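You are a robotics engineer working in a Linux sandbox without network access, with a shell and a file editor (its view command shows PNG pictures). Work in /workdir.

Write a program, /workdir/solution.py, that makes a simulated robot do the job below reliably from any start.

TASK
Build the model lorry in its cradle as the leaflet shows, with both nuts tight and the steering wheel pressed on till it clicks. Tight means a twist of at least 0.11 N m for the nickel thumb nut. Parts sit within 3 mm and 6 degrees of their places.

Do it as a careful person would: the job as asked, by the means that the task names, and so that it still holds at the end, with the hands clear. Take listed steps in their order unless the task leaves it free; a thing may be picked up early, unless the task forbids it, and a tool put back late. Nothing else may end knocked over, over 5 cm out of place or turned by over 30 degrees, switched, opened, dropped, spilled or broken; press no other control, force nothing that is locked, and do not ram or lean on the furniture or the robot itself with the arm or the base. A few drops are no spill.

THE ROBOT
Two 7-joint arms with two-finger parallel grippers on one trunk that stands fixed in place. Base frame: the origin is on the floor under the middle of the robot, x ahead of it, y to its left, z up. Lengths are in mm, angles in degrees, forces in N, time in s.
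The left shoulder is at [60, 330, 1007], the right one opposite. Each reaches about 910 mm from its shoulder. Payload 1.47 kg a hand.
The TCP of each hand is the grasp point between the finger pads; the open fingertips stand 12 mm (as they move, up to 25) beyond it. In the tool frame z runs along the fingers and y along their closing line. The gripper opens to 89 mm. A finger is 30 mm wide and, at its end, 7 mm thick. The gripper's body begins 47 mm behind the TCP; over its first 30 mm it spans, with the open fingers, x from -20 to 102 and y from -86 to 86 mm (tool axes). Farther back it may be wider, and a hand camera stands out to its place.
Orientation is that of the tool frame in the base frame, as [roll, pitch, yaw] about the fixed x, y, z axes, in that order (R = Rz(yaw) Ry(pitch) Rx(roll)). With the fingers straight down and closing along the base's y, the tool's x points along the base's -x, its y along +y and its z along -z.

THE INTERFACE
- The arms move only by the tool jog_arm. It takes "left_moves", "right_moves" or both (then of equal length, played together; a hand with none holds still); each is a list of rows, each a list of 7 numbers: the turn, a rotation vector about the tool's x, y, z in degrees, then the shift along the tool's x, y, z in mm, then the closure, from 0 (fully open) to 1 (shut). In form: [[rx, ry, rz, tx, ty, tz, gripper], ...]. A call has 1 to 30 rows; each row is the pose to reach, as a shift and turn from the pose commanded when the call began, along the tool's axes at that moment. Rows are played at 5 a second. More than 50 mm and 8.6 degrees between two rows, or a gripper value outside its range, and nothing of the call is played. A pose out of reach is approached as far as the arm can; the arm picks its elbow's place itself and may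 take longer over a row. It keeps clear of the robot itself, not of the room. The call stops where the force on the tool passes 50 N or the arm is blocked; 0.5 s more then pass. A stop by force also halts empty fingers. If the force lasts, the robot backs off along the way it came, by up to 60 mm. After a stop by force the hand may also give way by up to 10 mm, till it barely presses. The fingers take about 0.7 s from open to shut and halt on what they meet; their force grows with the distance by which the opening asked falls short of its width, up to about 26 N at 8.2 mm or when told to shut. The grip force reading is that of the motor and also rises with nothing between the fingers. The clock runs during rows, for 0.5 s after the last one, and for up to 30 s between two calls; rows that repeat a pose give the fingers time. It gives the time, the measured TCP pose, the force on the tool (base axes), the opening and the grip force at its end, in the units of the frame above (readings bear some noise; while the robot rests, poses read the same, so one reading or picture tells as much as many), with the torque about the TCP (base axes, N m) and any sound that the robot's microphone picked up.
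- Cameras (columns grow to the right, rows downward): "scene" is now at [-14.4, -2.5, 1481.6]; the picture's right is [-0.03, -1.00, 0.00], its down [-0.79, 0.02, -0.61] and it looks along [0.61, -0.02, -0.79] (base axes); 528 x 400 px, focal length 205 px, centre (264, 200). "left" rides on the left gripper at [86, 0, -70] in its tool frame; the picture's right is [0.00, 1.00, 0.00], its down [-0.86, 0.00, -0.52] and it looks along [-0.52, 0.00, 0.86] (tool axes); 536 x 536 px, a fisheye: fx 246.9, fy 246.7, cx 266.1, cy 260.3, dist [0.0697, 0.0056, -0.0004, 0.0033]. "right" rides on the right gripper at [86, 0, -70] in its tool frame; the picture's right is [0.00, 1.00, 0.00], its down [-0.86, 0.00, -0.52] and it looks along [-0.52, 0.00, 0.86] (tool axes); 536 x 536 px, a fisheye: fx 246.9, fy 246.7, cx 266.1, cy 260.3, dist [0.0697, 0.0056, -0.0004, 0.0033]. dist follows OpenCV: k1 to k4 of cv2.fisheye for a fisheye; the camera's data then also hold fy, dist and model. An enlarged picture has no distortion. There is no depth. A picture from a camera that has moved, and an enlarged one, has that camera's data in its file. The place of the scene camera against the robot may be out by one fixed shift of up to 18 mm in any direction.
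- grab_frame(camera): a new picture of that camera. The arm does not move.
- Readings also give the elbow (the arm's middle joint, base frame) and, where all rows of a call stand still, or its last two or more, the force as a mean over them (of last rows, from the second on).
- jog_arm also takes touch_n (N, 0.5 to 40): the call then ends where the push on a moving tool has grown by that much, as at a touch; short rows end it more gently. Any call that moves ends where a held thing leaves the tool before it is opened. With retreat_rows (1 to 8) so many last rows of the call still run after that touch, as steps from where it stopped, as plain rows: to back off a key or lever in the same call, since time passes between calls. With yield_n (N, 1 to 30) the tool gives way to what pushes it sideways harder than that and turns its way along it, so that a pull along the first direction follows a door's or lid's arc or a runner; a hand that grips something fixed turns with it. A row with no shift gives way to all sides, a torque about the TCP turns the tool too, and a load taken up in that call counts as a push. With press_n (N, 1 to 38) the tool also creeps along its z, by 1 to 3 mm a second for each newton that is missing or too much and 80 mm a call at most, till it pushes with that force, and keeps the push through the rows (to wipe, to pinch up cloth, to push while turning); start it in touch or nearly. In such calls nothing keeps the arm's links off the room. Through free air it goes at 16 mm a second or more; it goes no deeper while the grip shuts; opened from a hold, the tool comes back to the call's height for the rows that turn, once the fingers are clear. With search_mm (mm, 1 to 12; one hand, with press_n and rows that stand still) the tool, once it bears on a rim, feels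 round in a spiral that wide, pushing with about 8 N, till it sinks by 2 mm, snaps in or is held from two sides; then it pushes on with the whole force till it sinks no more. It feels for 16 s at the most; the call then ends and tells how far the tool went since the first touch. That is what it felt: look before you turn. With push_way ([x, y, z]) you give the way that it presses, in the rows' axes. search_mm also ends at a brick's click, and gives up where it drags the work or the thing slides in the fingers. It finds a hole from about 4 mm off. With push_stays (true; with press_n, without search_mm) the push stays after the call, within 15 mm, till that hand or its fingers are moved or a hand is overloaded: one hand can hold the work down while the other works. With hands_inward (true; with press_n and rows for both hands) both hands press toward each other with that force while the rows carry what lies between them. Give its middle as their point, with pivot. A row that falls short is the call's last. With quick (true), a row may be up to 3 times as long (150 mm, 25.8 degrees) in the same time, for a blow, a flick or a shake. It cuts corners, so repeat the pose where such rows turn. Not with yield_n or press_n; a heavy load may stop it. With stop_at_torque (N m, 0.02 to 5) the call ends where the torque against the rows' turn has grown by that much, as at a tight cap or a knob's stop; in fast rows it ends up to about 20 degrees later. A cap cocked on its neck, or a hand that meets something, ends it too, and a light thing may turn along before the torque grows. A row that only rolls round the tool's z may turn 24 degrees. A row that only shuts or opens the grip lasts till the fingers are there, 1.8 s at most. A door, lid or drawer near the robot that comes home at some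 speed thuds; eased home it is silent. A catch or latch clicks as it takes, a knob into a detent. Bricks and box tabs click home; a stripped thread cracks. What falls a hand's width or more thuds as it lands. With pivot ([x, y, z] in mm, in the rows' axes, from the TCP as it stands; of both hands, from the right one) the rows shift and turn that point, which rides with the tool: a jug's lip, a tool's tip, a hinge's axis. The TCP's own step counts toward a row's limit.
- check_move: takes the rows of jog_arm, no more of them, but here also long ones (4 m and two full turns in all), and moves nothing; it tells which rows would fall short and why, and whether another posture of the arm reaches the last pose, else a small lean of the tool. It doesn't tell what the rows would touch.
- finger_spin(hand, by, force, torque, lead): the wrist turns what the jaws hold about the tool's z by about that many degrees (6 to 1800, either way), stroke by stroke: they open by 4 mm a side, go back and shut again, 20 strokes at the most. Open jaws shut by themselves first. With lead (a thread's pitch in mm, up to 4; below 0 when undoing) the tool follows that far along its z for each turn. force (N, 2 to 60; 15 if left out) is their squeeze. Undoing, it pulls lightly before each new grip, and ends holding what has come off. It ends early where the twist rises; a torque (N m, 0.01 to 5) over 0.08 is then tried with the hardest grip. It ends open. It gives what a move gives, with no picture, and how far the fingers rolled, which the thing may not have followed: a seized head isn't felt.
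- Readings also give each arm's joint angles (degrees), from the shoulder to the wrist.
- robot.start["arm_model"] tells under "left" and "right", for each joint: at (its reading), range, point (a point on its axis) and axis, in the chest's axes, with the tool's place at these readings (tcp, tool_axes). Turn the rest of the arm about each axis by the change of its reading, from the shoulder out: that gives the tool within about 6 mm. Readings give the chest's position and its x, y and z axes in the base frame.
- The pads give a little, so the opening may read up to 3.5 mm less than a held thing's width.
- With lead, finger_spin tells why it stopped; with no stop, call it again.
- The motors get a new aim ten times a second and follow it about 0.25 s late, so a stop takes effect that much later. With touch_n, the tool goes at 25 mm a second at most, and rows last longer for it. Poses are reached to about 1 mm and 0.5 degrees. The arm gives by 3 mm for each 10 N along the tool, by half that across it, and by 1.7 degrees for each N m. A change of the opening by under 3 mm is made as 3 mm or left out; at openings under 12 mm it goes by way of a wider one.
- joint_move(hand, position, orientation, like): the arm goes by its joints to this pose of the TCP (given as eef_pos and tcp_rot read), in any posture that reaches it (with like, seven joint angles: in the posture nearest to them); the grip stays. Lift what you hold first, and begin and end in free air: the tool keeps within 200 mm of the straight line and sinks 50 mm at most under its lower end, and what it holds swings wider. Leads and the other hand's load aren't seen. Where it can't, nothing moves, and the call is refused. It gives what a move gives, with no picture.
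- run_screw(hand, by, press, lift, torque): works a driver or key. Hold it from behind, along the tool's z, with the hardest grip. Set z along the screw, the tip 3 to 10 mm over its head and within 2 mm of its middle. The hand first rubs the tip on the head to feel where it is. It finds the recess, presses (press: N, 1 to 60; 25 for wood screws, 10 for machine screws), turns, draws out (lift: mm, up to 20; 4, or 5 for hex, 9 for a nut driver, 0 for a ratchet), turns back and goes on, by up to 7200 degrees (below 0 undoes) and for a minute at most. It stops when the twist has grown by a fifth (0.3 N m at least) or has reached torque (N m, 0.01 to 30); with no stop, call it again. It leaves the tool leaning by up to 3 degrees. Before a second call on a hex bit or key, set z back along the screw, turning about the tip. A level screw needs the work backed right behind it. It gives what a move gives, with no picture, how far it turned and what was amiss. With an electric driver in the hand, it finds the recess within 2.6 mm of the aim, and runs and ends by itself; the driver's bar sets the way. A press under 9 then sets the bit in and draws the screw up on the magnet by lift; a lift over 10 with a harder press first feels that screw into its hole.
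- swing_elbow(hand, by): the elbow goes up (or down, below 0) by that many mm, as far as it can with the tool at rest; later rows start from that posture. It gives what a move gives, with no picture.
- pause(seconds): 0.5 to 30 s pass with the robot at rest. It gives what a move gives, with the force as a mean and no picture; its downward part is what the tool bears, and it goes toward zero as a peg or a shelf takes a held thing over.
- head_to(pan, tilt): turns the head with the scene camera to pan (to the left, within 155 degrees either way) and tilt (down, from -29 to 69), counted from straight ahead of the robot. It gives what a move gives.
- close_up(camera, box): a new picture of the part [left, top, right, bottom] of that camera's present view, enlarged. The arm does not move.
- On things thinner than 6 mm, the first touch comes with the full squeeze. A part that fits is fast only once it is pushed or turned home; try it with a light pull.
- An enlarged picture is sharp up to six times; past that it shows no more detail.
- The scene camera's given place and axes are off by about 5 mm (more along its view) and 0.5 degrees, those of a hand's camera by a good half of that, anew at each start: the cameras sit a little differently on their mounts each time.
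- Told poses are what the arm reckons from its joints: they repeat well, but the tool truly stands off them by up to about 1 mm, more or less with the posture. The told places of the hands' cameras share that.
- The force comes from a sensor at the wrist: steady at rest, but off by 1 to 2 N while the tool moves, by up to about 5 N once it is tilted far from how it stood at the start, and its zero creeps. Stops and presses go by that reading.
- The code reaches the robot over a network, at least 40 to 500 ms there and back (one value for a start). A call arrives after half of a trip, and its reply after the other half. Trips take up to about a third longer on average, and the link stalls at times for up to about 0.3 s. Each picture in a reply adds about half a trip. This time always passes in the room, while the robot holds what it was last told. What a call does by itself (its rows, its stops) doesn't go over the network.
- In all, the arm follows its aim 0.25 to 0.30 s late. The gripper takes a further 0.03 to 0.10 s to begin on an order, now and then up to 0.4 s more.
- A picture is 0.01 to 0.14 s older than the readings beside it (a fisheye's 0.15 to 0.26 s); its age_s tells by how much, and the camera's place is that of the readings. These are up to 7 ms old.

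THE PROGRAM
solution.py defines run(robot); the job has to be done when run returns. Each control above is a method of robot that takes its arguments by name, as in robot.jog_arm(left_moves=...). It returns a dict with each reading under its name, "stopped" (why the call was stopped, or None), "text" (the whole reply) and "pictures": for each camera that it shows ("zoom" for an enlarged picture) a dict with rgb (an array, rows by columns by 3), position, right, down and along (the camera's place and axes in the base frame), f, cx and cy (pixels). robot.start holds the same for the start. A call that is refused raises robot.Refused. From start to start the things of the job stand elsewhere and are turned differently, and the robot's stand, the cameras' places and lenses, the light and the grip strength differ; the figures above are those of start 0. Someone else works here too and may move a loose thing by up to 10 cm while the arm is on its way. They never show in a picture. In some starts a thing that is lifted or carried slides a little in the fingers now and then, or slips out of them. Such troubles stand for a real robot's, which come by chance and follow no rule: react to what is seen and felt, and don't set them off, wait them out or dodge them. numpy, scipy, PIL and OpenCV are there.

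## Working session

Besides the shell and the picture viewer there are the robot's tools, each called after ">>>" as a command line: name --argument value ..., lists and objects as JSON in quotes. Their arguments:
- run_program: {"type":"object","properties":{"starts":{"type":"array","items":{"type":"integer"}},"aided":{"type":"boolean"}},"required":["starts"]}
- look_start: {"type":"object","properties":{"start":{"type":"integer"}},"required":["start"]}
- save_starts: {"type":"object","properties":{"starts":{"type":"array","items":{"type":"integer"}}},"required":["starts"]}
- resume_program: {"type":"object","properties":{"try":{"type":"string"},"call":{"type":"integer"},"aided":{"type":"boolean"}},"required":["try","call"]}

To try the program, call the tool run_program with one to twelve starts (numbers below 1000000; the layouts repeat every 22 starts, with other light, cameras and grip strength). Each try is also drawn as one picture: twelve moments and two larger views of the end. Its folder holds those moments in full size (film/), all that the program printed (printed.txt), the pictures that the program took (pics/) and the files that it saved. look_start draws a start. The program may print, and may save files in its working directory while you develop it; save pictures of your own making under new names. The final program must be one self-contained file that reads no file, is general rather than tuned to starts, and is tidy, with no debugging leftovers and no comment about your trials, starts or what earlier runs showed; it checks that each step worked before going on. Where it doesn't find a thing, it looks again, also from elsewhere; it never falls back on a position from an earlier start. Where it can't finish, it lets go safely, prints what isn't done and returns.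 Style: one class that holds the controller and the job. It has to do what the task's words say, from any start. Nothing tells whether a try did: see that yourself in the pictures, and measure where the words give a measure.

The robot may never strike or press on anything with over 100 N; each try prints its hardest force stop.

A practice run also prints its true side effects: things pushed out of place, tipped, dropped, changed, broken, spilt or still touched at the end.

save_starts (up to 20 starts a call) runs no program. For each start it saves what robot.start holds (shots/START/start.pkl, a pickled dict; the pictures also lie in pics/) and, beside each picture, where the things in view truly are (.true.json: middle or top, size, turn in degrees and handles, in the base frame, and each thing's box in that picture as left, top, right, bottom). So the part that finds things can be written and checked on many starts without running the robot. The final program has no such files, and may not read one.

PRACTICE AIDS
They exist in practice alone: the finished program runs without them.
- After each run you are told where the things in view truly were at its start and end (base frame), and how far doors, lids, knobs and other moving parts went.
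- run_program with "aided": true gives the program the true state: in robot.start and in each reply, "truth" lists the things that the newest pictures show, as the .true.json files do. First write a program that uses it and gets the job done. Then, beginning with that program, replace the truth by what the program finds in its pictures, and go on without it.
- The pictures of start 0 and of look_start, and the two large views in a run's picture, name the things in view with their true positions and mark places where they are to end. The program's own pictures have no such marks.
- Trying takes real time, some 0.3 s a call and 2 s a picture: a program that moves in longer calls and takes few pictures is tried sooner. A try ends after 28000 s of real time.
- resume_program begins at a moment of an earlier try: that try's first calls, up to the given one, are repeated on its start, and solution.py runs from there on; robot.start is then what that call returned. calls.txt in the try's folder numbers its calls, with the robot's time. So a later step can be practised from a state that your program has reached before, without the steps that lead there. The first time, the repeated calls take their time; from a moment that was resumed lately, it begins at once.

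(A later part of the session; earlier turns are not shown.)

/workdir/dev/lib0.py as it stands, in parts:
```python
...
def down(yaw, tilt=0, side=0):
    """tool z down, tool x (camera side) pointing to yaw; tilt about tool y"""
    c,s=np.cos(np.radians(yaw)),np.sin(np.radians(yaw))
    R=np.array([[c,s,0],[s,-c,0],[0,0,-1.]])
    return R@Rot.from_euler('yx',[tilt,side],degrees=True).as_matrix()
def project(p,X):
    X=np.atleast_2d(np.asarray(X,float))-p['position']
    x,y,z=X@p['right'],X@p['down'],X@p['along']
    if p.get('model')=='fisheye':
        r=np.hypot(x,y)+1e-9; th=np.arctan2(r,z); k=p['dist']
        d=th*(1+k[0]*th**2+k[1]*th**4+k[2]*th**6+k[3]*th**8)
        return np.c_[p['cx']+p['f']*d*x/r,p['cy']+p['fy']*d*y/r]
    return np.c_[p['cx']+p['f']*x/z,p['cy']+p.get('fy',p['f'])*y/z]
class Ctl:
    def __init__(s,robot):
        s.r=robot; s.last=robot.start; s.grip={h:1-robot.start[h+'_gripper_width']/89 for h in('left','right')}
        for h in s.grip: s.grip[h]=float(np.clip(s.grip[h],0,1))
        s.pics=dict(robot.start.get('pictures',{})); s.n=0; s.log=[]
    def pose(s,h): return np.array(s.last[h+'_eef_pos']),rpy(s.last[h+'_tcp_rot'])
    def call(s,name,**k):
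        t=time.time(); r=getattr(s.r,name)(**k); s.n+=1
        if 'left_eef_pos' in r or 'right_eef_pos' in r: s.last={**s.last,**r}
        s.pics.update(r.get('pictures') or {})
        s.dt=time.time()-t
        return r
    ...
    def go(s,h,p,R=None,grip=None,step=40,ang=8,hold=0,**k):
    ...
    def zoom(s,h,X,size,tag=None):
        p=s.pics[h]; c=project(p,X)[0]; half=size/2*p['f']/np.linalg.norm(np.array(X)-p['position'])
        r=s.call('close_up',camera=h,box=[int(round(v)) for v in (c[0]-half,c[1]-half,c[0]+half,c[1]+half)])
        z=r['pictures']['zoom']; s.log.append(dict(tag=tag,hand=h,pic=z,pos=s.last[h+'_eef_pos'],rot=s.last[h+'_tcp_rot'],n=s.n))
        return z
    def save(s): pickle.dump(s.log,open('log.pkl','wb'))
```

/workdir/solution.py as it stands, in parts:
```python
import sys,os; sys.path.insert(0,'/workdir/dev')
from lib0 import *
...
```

View /workdir/m1.png

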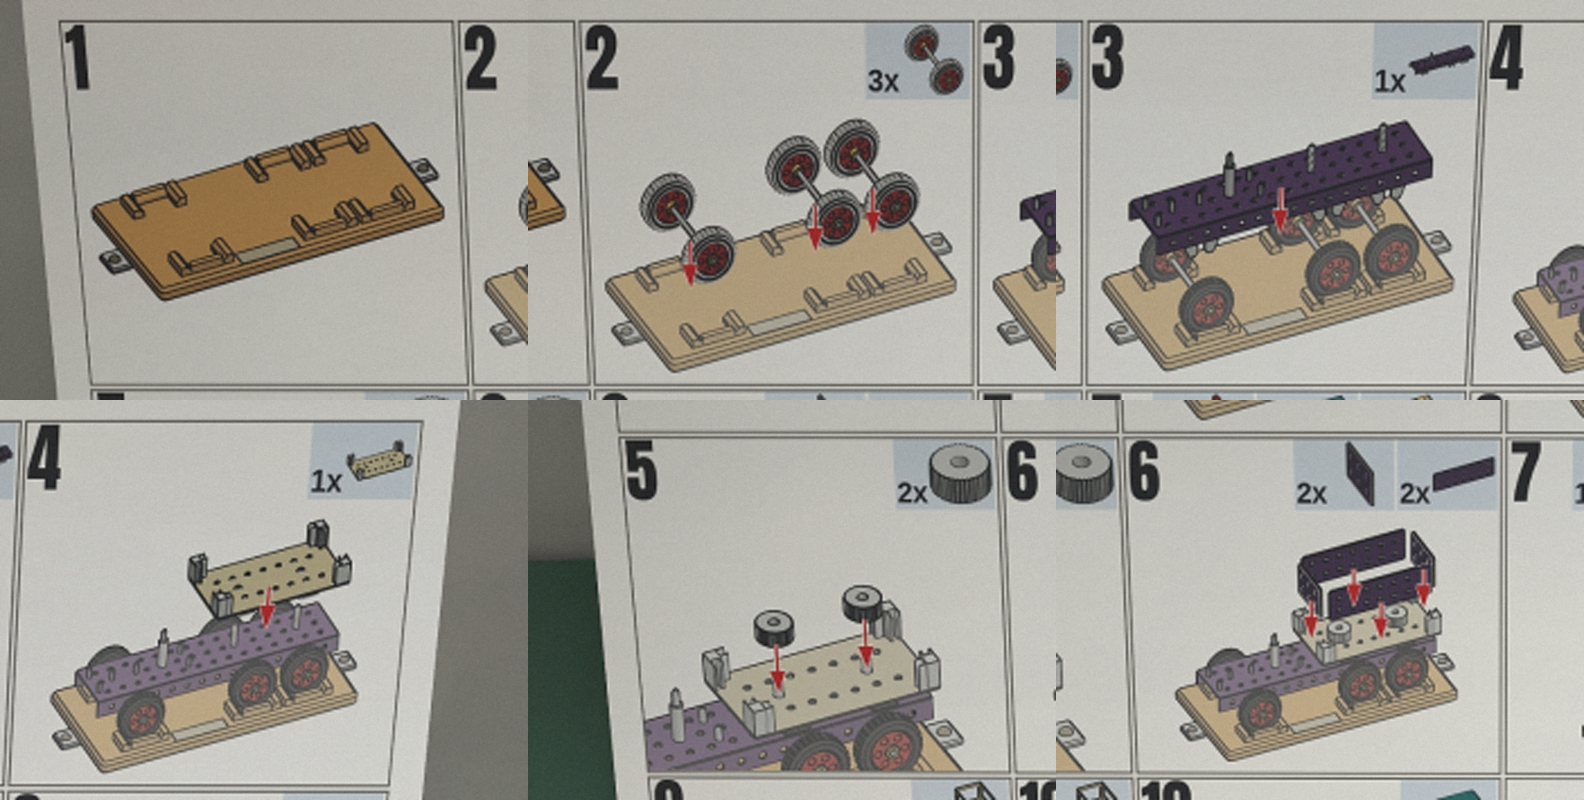

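View /workdir/m2.png

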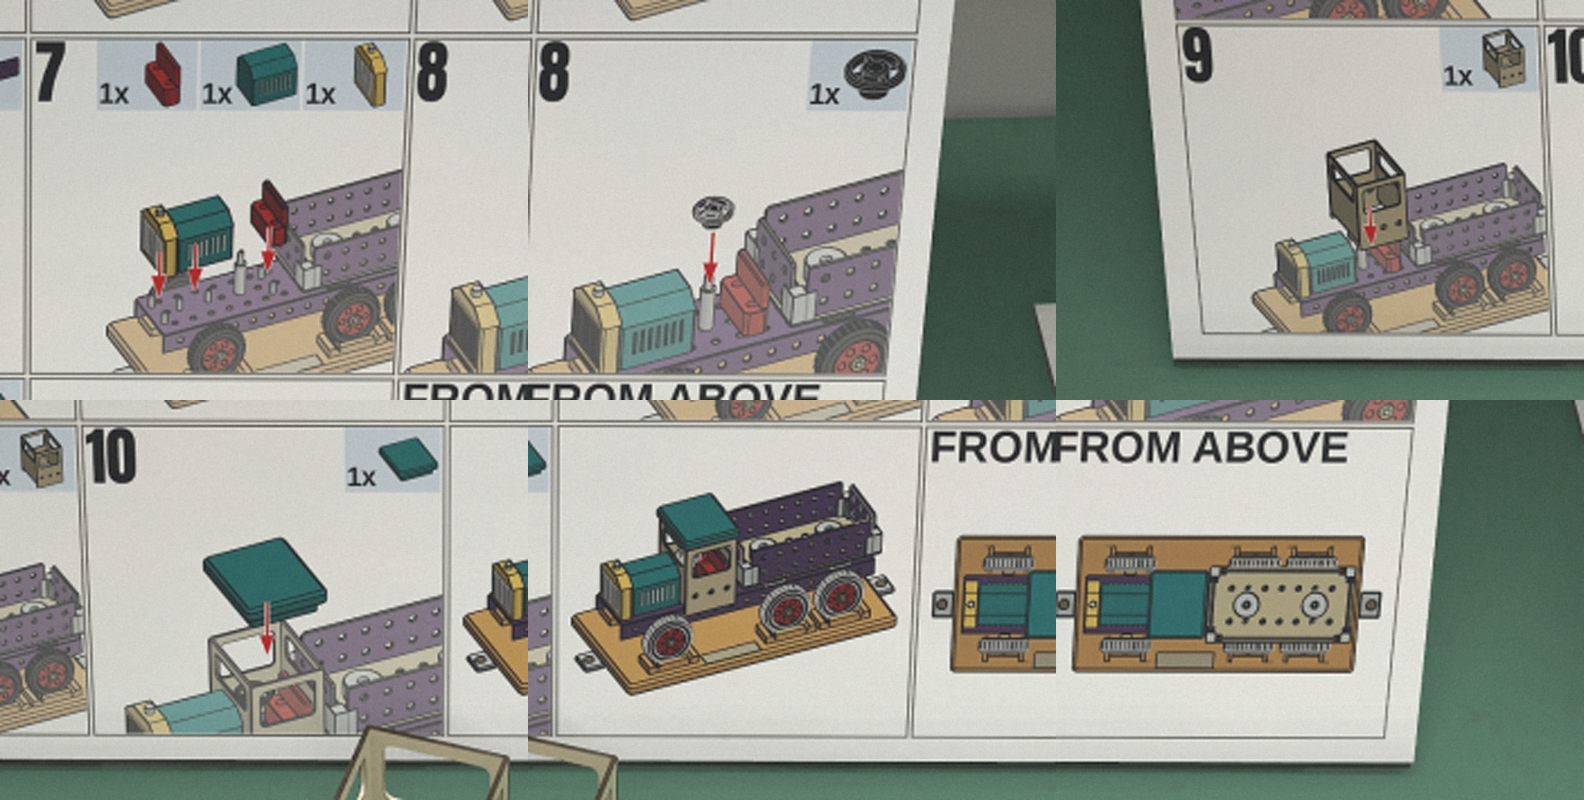

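```bash
cd /workdir; cat > dev/ortho0.py <<'EOF'
import sys; sys.path.insert(0,'/workdir/dev')
from lib0 import *
import json,cv2
from PIL import Image
def truth(s):
    th={}
    for c in ['scene','left','right']:
        for t in json.load(open(f'/workdir/shots/{s}/pics/000_{c}.true.json'))['things']:
            th[(t['name'],tuple(t['centre']))]=t
    return list(th.values())
if __name__=='__main__':
  tiles=[]
  for s in range(22):
    d=pickle.load(open(f'shots/{s}/start.pkl','rb')); T=truth(s)
    B=[t for t in T if 'side board' in t['name']]; o=np.array(B[0]['centre'],float); a=np.radians(B[0]['yaw'])
    ex=np.array([np.cos(a),np.sin(a),0]); ey=np.array([-np.sin(a),np.cos(a),0]); o[2]=740
    u,v=np.meshgrid(np.arange(-650,450,3.),np.arange(400,-320,-3.))
    X=o+u[...,None]*ex+v[...,None]*ey
    p=d['pictures']['scene']; uv=project(p,X.reshape(-1,3)).reshape(*u.shape,2).astype(np.float32)
    im=cv2.remap(p['rgb'],uv[...,0],uv[...,1],cv2.INTER_LINEAR); cv2.putText(im,str(s),(5,20),0,.7,(255,255,0),2); tiles.append(im)
    print(s,len(T),B[0]['yaw'],o[:2],'robot at',np.round([-o@ex,-o@ey]), 'nuts',sum('nut' in t['name'] for t in T))
  tiles+= [tiles[0]*0]*2
  Image.fromarray(np.vstack([np.hstack(tiles[i*4:i*4+4]) for i in range(6)])).save('m1.png')
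EOF
python3 dev/ortho0.py
```

```text
0 16 -46.0 [ 715. -249.] robot at [-676. -341.] nuts 1
1 16 -41.0 [ 747. -129.] robot at [-648. -393.] nuts 1
2 16 -93.0 [ 447. -569.] robot at [-545. -476.] nuts 1
3 16 -85.0 [ 488. -646.] robot at [-686. -430.] nuts 1
4 16 -90.0 [ 422. -578.] robot at [-578. -422.] nuts 1
5 16 -72.0 [ 427. -591.] robot at [-694. -223.] nuts 1
6 16 -96.0 [ 631. -206.] robot at [-139. -649.] nuts 1
7 16 -44.0 [789.  -1.] robot at [-568. -547.] nuts 1
8 16 -91.0 [ 482. -187.] robot at [-179. -485.] nuts 1
9 16 -90.0 [ 415. -573.] robot at [-573. -415.] nuts 1
10 16 -78.0 [ 445. -576.] robot at [-656. -316.] nuts 1
11 16 -79.0 [ 537. -692.] robot at [-782. -395.] nuts 1
12 16 -47.0 [ 782. -149.] robot at [-642. -470.] nuts 1
13 16 -93.0 [ 434. -574.] robot at [-550. -463.] nuts 1
14 16 -69.0 [ 451. -572.] robot at [-696. -216.] nuts 1
15 16 -88.0 [ 416. -225.] robot at [-239. -408.] nuts 1
16 16 -17.0 [ 795. -101.] robot at [-790. -136.] nuts 1
17 16 -40.0 [ 774. -203.] robot at [-723. -342.] nuts 1
18 16 -91.0 [ 458. -524.] robot at [-516. -467.] nuts 1
19 16 -66.0 [730. -69.] robot at [-360. -639.] nuts 1
20 16 -99.0 [ 527. -230.] robot at [-145. -556.] nuts 1
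21 16 -25.0 [754. -63.] robot at [-710. -262.] nuts 1
```

View /workdir/m1.png

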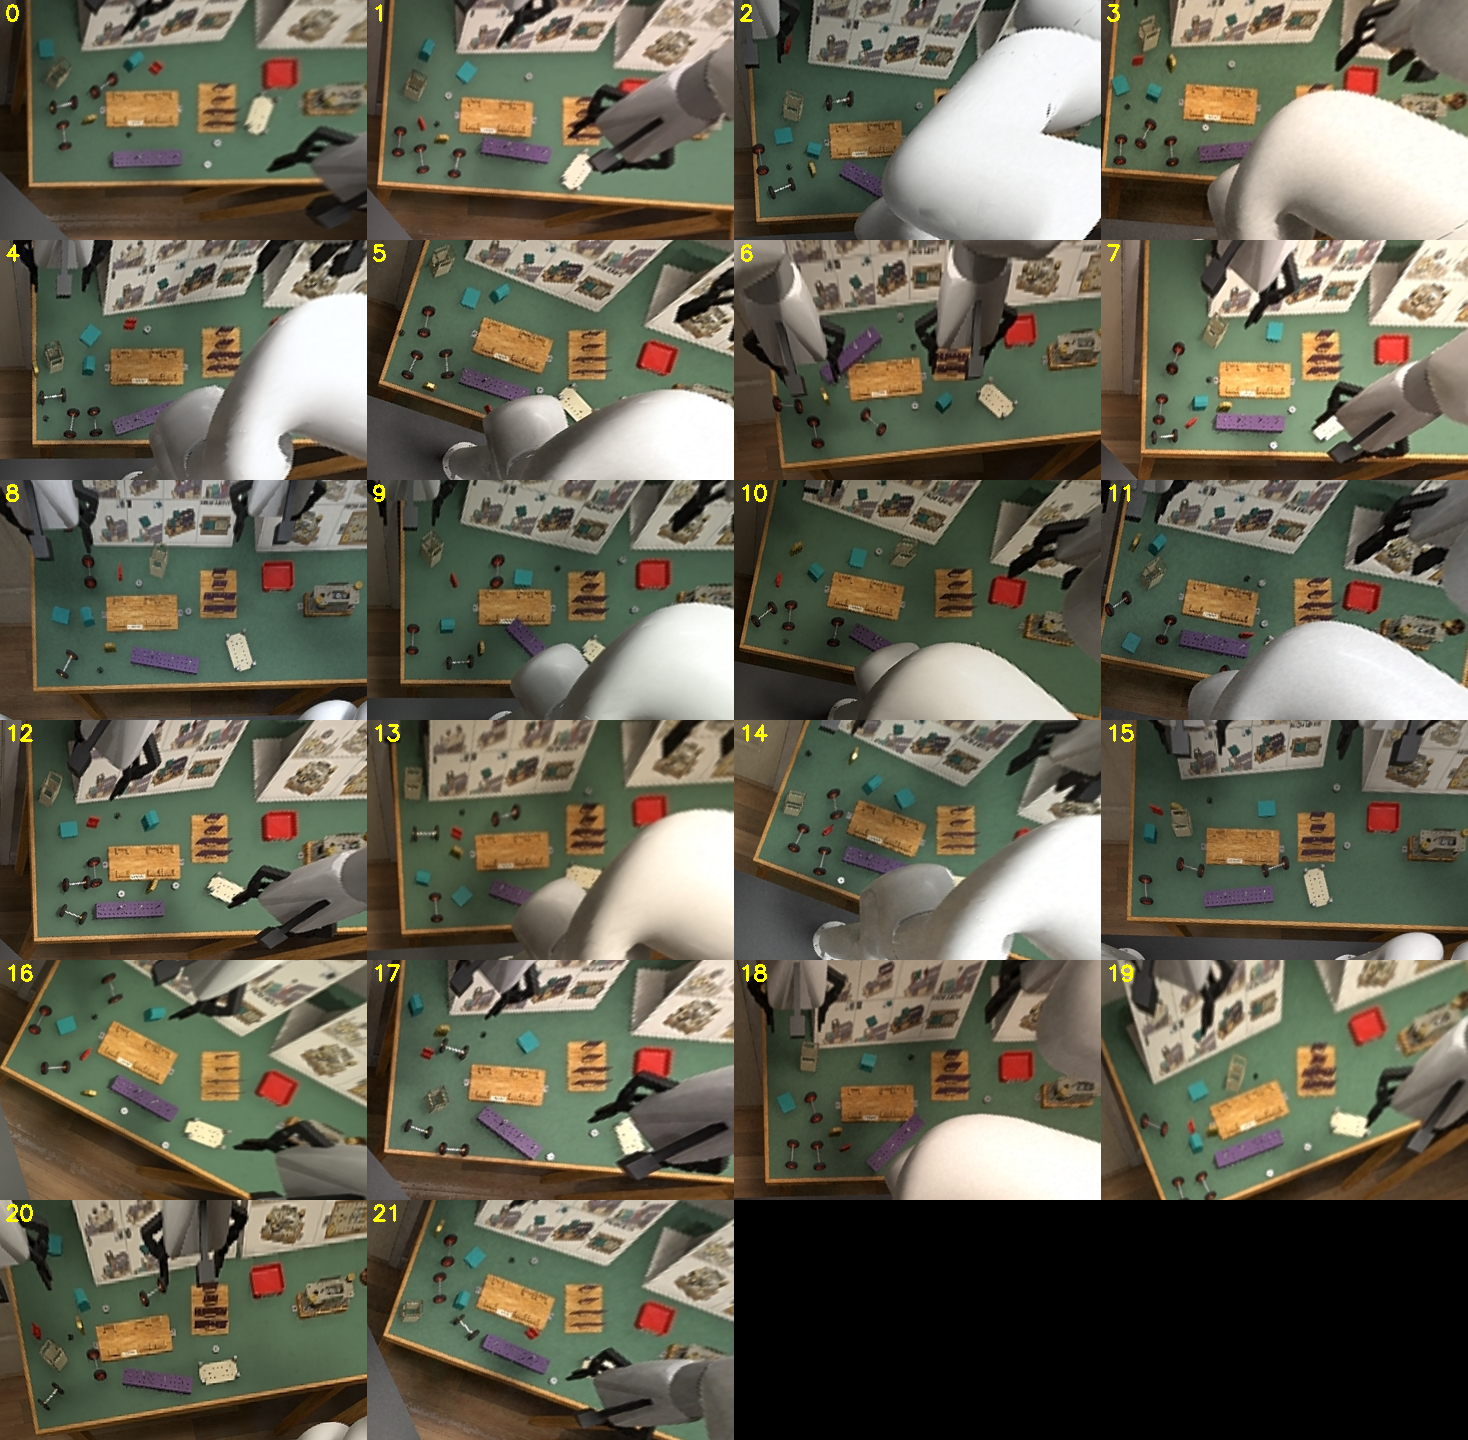

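```bash
cd /workdir; cat > solution.py <<'EOF'
import sys,os; sys.path.insert(0,'/workdir/dev')
from lib0 import *
def run(robot):
    c=Ctl(robot); T={}
    for t in robot.start['truth']: T.setdefault(t['name'],t)
    sys.stdout=open('log.txt','w')
    yawnow={'left':180,'right':180}
    def goto(h,p,yaw):
        q=c.pose(h)[0]
        c.go(h,[q[0],q[1],max(q[2],880)])
        while abs(yaw-yawnow[h])>1e-6:
            yawnow[h]+=np.clip(yaw-yawnow[h],-90,90); c.go(h,[p[0],p[1],max(p[2],880)],down(yawnow[h]))
        c.go(h,[p[0],p[1],max(p[2],880)],down(yaw)); c.go(h,p,down(yaw),hold=1)
        c.call('grab_frame',camera=h)
    def session(h,name,X,yaw0,size,zt,lo=150,views=(0,1,2,3),top=True):
        X=np.array(X,float); y0=(yaw0-lo)%90+lo
        for k in views:
            yaw=y0+90*k; e=np.array([np.cos(np.radians(yaw)),np.sin(np.radians(yaw)),0])
            if top and k in(0,2):
                goto(h,np.r_[X[:2],zt]-86*e,yaw); c.zoom(h,X,size,f'{name}_top{k}')
            hgt=zt+70-X[2]
            goto(h,np.r_[X[:2],zt]+(hgt*1.0-86)*e,yaw); c.zoom(h,X,size*1.1,f'{name}_obl{k}')
        c.save()
    c.go('right',[400,-450,1050],down(180))
    for n,size,zt in [('brass radiator',55,825),('teal bonnet',60,825),('teal cab roof',75,825),('steering wheel',32,820)]:
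        session('left',n,T[n]['centre'],T[n]['yaw'],size,zt)
    session('left','wheel set',[326,271,759],-119,95,825)
    t=T['lorry chassis']; e=np.array([np.cos(np.radians(t['yaw'])),np.sin(np.radians(t['yaw'])),0])
    for d in(-65,0,65): session('left',f'chassis{d}',t['centre']+d*e,t['yaw'],95,825)
    for d in(-70,0,70): session('left',f'cradle{d}',[478,45+d,750],-91,125,835,views=(0,1,3))
    goto('left',[400,400,1000],180)
    session('right','load bed',T['load bed']['centre'],T['load bed']['yaw'],130,825)
    session('right','nut',T['nickel thumb nut']['centre'],0,35,820,views=(0,1))
    session('right','rack',[520,-188,755],-91,150,825,views=(0,1,3))
    c.save(); sys.stdout.close(); sys.stdout=sys.__stdout__
EOF
```

```text
(no output)
```

>>> run_program --starts '[8]' --aided true

```text
start 8: the program ran to its end; ended at 485 s after 453 calls; force stops 0; side effects: none; picture: runs/005_start8/film.png
truly, at the start (base frame, mm): wheel set middle [326.0, 271.0, 759.0], turned -119.0 degrees; wheel set middle [771.0, 276.0, 759.0], turned 124.0 degrees; wheel set middle [601.0, 199.0, 759.0], turned 95.0 degrees; lorry chassis middle [330.0, -21.0, 767.0], turned -102.0 degrees; brass radiator middle [373.0, 144.0, 757.0], turned 4.0 degrees; teal bonnet middle [469.0, 209.0, 755.0], turned 16.0 degrees; red seat middle [602.0, 109.0, 753.0], turned -87.0 degrees; cream cab middle [620.0, -10.0, 769.0], turned 71.0 degrees; teal cab roof middle [479.0, 290.0, 747.0], turned 162.0 degrees; load bed middle [354.0, -246.0, 753.0], turned -164.0 degrees; side board middle [482.0, -187.0, 758.0], turned -91.0 degrees; side board middle [518.0, -188.0, 758.0], turned -91.0 degrees; end board middle [554.0, -189.0, 758.0], turned -91.0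 degrees; end board middle [590.0, -190.0, 758.0], turned -91.0 degrees; steering wheel middle [312.0, 177.0, 744.0], turned 77.0 degrees; nickel thumb nut middle [482.0, -95.0, 745.0], turned 57.0 degrees
truly, at the end (base frame, mm): wheel set middle [326.0, 271.0, 759.0], turned -119.0 degrees; wheel set middle [771.0, 276.0, 759.0], turned 124.0 degrees; wheel set middle [601.0, 199.0, 759.0], turned 95.0 degrees; lorry chassis middle [330.0, -21.0, 767.0], turned -102.0 degrees; brass radiator middle [373.0, 144.0, 757.0], turned 4.0 degrees; teal bonnet middle [469.0, 209.0, 755.0], turned 16.0 degrees; red seat middle [602.0, 109.0, 753.0], turned -87.0 degrees; cream cab middle [620.0, -10.0, 769.0], turned 71.0 degrees; teal cab roof middle [479.0, 290.0, 747.0], turned 162.0 degrees; load bed middle [354.0, -246.0, 753.0], turned -164.0 degrees; side board middle [482.0, -187.0, 758.0], turned -91.0 degrees; side board middle [518.0, -188.0, 758.0], turned -91.0 degrees; end board middle [554.0, -189.0, 758.0], turned -91.0 degrees; end board middle [590.0, -190.0, 758.0], turned -91.0 degrees; steering wheel middle [312.0, 177.0, 744.0], turned 77.0 degrees; nickel thumb nut middle [482.0, -95.0, 745.0], turned 57.0 degrees
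```

```bash
cd /workdir; cat > dev/show.py <<'EOF'
import sys,pickle,numpy as np,cv2,re
from PIL import Image
def mont(ims,cols,out='/workdir/m1.png',scale=1):
    h=max(i.shape[0] for i in ims); w=max(i.shape[1] for i in ims); rows=-(-len(ims)//cols)
    W=np.zeros((rows*h,cols*w,3),np.uint8)
    for k,i in enumerate(ims): W[k//cols*h:k//cols*h+i.shape[0],k%cols*w:k%cols*w+i.shape[1]]=i
    if scale!=1: W=cv2.resize(W,None,fx=scale,fy=scale,interpolation=cv2.INTER_AREA if scale<1 else cv2.INTER_CUBIC)
    Image.fromarray(W).save(out)
def lab(im,t):
    im=np.ascontiguousarray(im).copy(); cv2.putText(im,str(t),(4,18),0,.6,(255,255,0),1,cv2.LINE_AA); return im
if __name__=='__main__':
    L=pickle.load(open(sys.argv[1]+'/log.pkl','rb'))
    ims=[lab(l['pic']['rgb'],l['tag']) for l in L if re.search(sys.argv[2],l['tag'])]
    mont(ims,int(sys.argv[3]) if len(sys.argv)>3 else 3,sys.argv[5] if len(sys.argv)>5 else '/workdir/m1.png',float(sys.argv[4]) if len(sys.argv)>4 else 1)
EOF
awk '{print}' runs/005_start8/log.txt | grep -v "None" | head; sed -n '5,12p' runs/005_start8/log.txt | cut -c1-200; python3 dev/show.py runs/005_start8 'chassis.*(top0|obl0|obl1)' 3 1; python3 dev/show.py runs/005_start8 'cradle.*(top0|obl0|obl1)' 3 0.8 m2.png
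```

```text
5 go left [458.8 150.  825. ] err [-0.4 -0.2  0.3] [-0.2 -0.2  0.1] w 88.7 F [-0.1, -0.3, 0.0] None [] 0.5s [38.3, 6.9, -14.0, 134.8, 2.8, 38.3, -153.6]
8 go left [458.4 149.8 880. ] err [-0.1  0.4 -0.2] [ 0.  -0.1 -0. ] w 88.7 F [0.1, -0.1, -0.2] None [] 0.3s [38.1, 0.3, -13.8, 132.0, 0.2, 47.3, -151.7]
9 go left [321.1 140.4 880. ] err [ 0.5 -0.3  0.3] [ 0.3 -0.1  0.1] w 88.7 F [0.0, -0.1, 0.1] None [] 0.4s [41.7, -21.6, -5.6, 153.5, -3.1, 48.2, -137.3]
10 go left [321.1 140.4 825. ] err [-0.6 -0.4 -0.2] [-0.2  0.1  0.2] w 88.7 F [-0.1, -0.1, 0.2] None [] 0.3s [42.1, -13.5, -6.4, 157.7, -2.2, 35.7, -138.2]
13 go left [320.5 140.  880. ] err [0.7 0.  0.4] [-0.1 -0.2 -0.1] w 88.7 F [0.3, -0.1, 0.1] None [] 0.3s [41.8, -22.0, -5.9, 153.9, -2.7, 47.8, -137.7]
14 go left [376.6  92.1 880. ] err [-0.3 -0.  -0.2] [0.1 0.3 0. ] w 88.7 F [0.0, -0.1, 0.1] None [] 0.8s [31.3, -6.8, 5.5, 139.9, 1.1, 47.1, -49.9]
15 go left [376.6  92.1 880. ] err [-0.4 -0.2 -0.1] [-0.   0.3 -0.1] w 88.7 F [-0.3, -0.1, 0.0] None [] 0.2s [31.4, -6.8, 5.5, 139.8, 1.1, 47.2, -50.1]
16 go left [376.6  92.1 825. ] err [ 0.6  0.6 -0.4] [ 0.  -0.1 -0.2] w 88.7 F [-0.2, 0.0, 0.3] None [] 0.3s [31.0, 0.1, 5.8, 143.2, -0.2, 36.6, -49.1]
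```

View /workdir/m1.png

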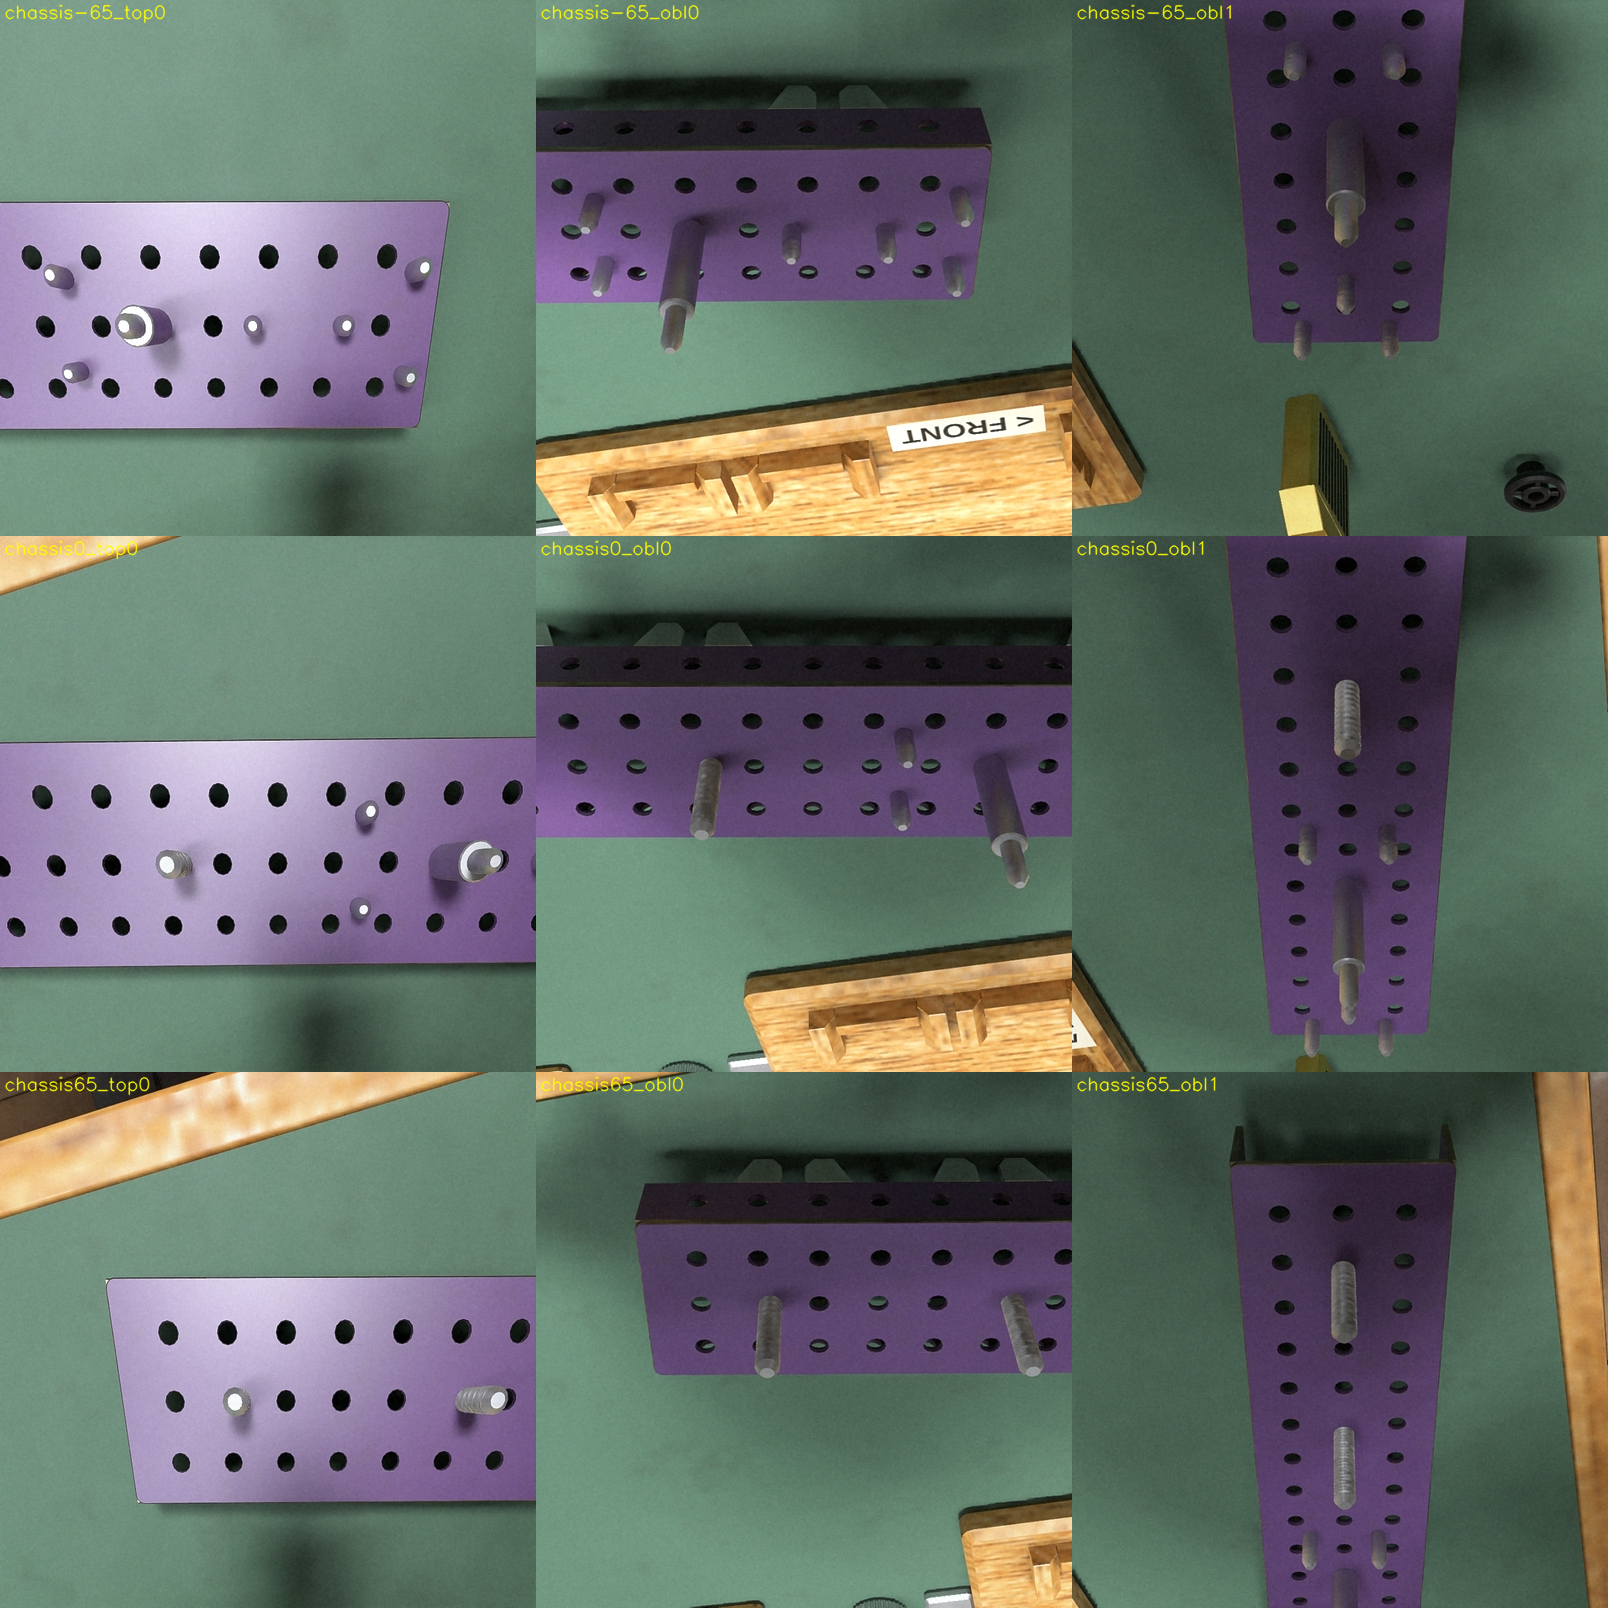

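View /workdir/m2.png

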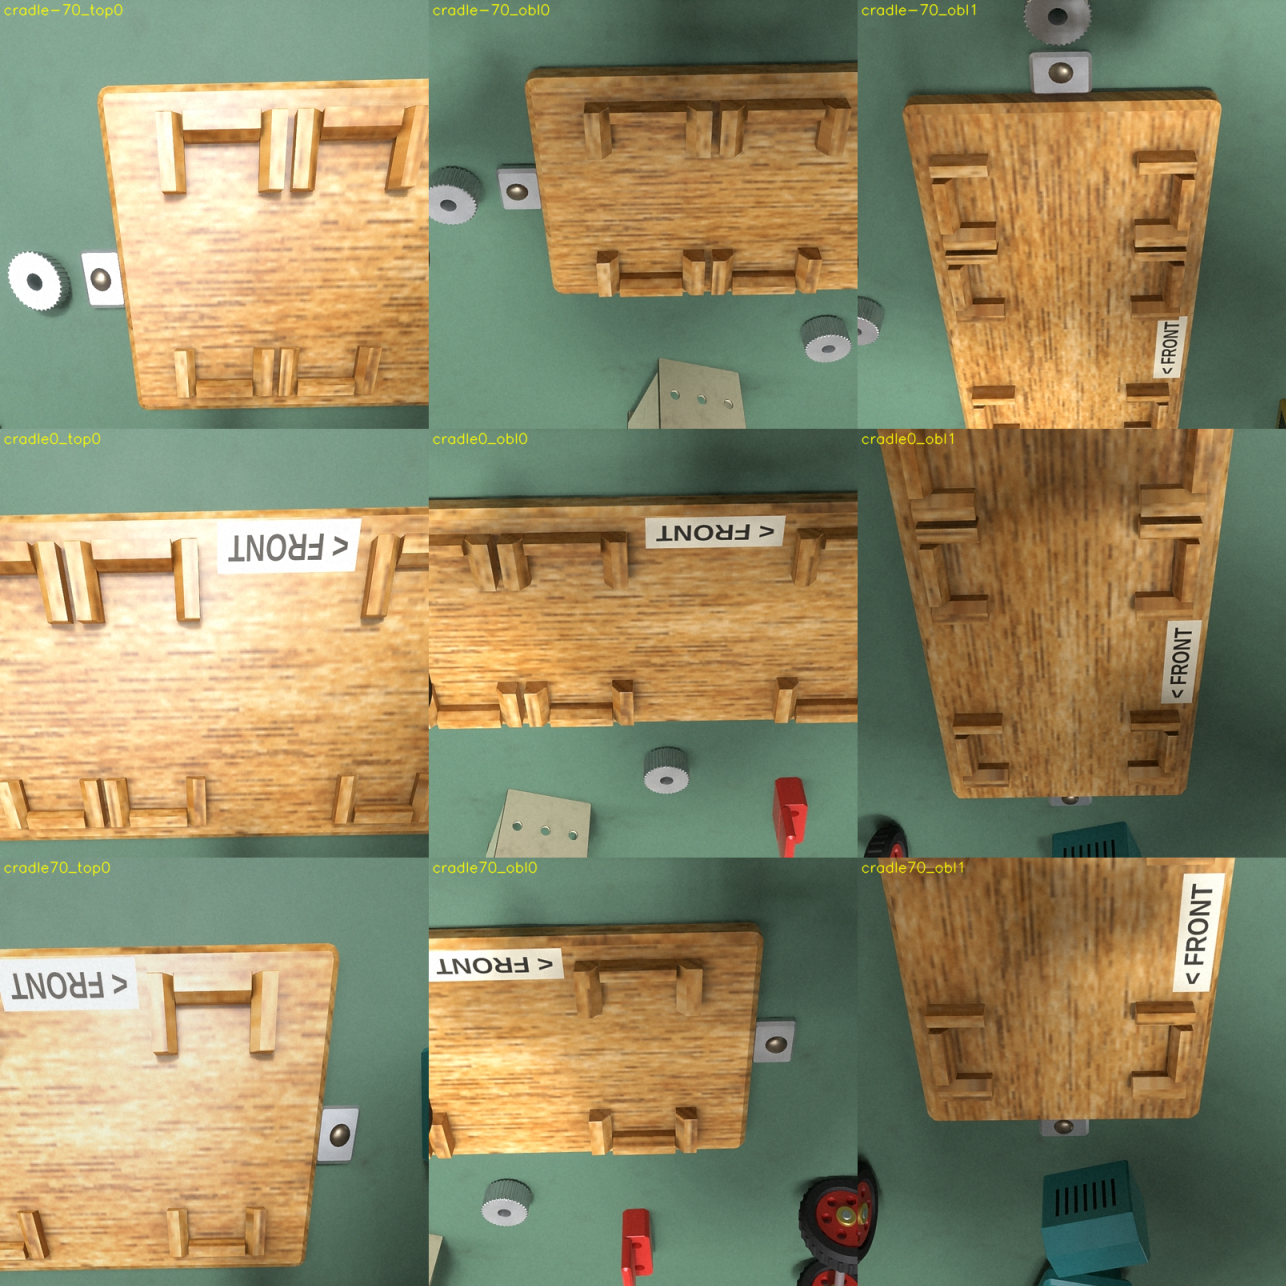

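```bash
cd /workdir; python3 dev/show.py runs/005_start8 '(radiator|bonnet|roof|steering).*(top0|obl)' 5 0.6;  python3 dev/show.py runs/005_start8 '(wheel set|load bed|nut|rack).*(top0|obl0|obl1)' 3 0.75 m2.png
```

```text
(no output)
```

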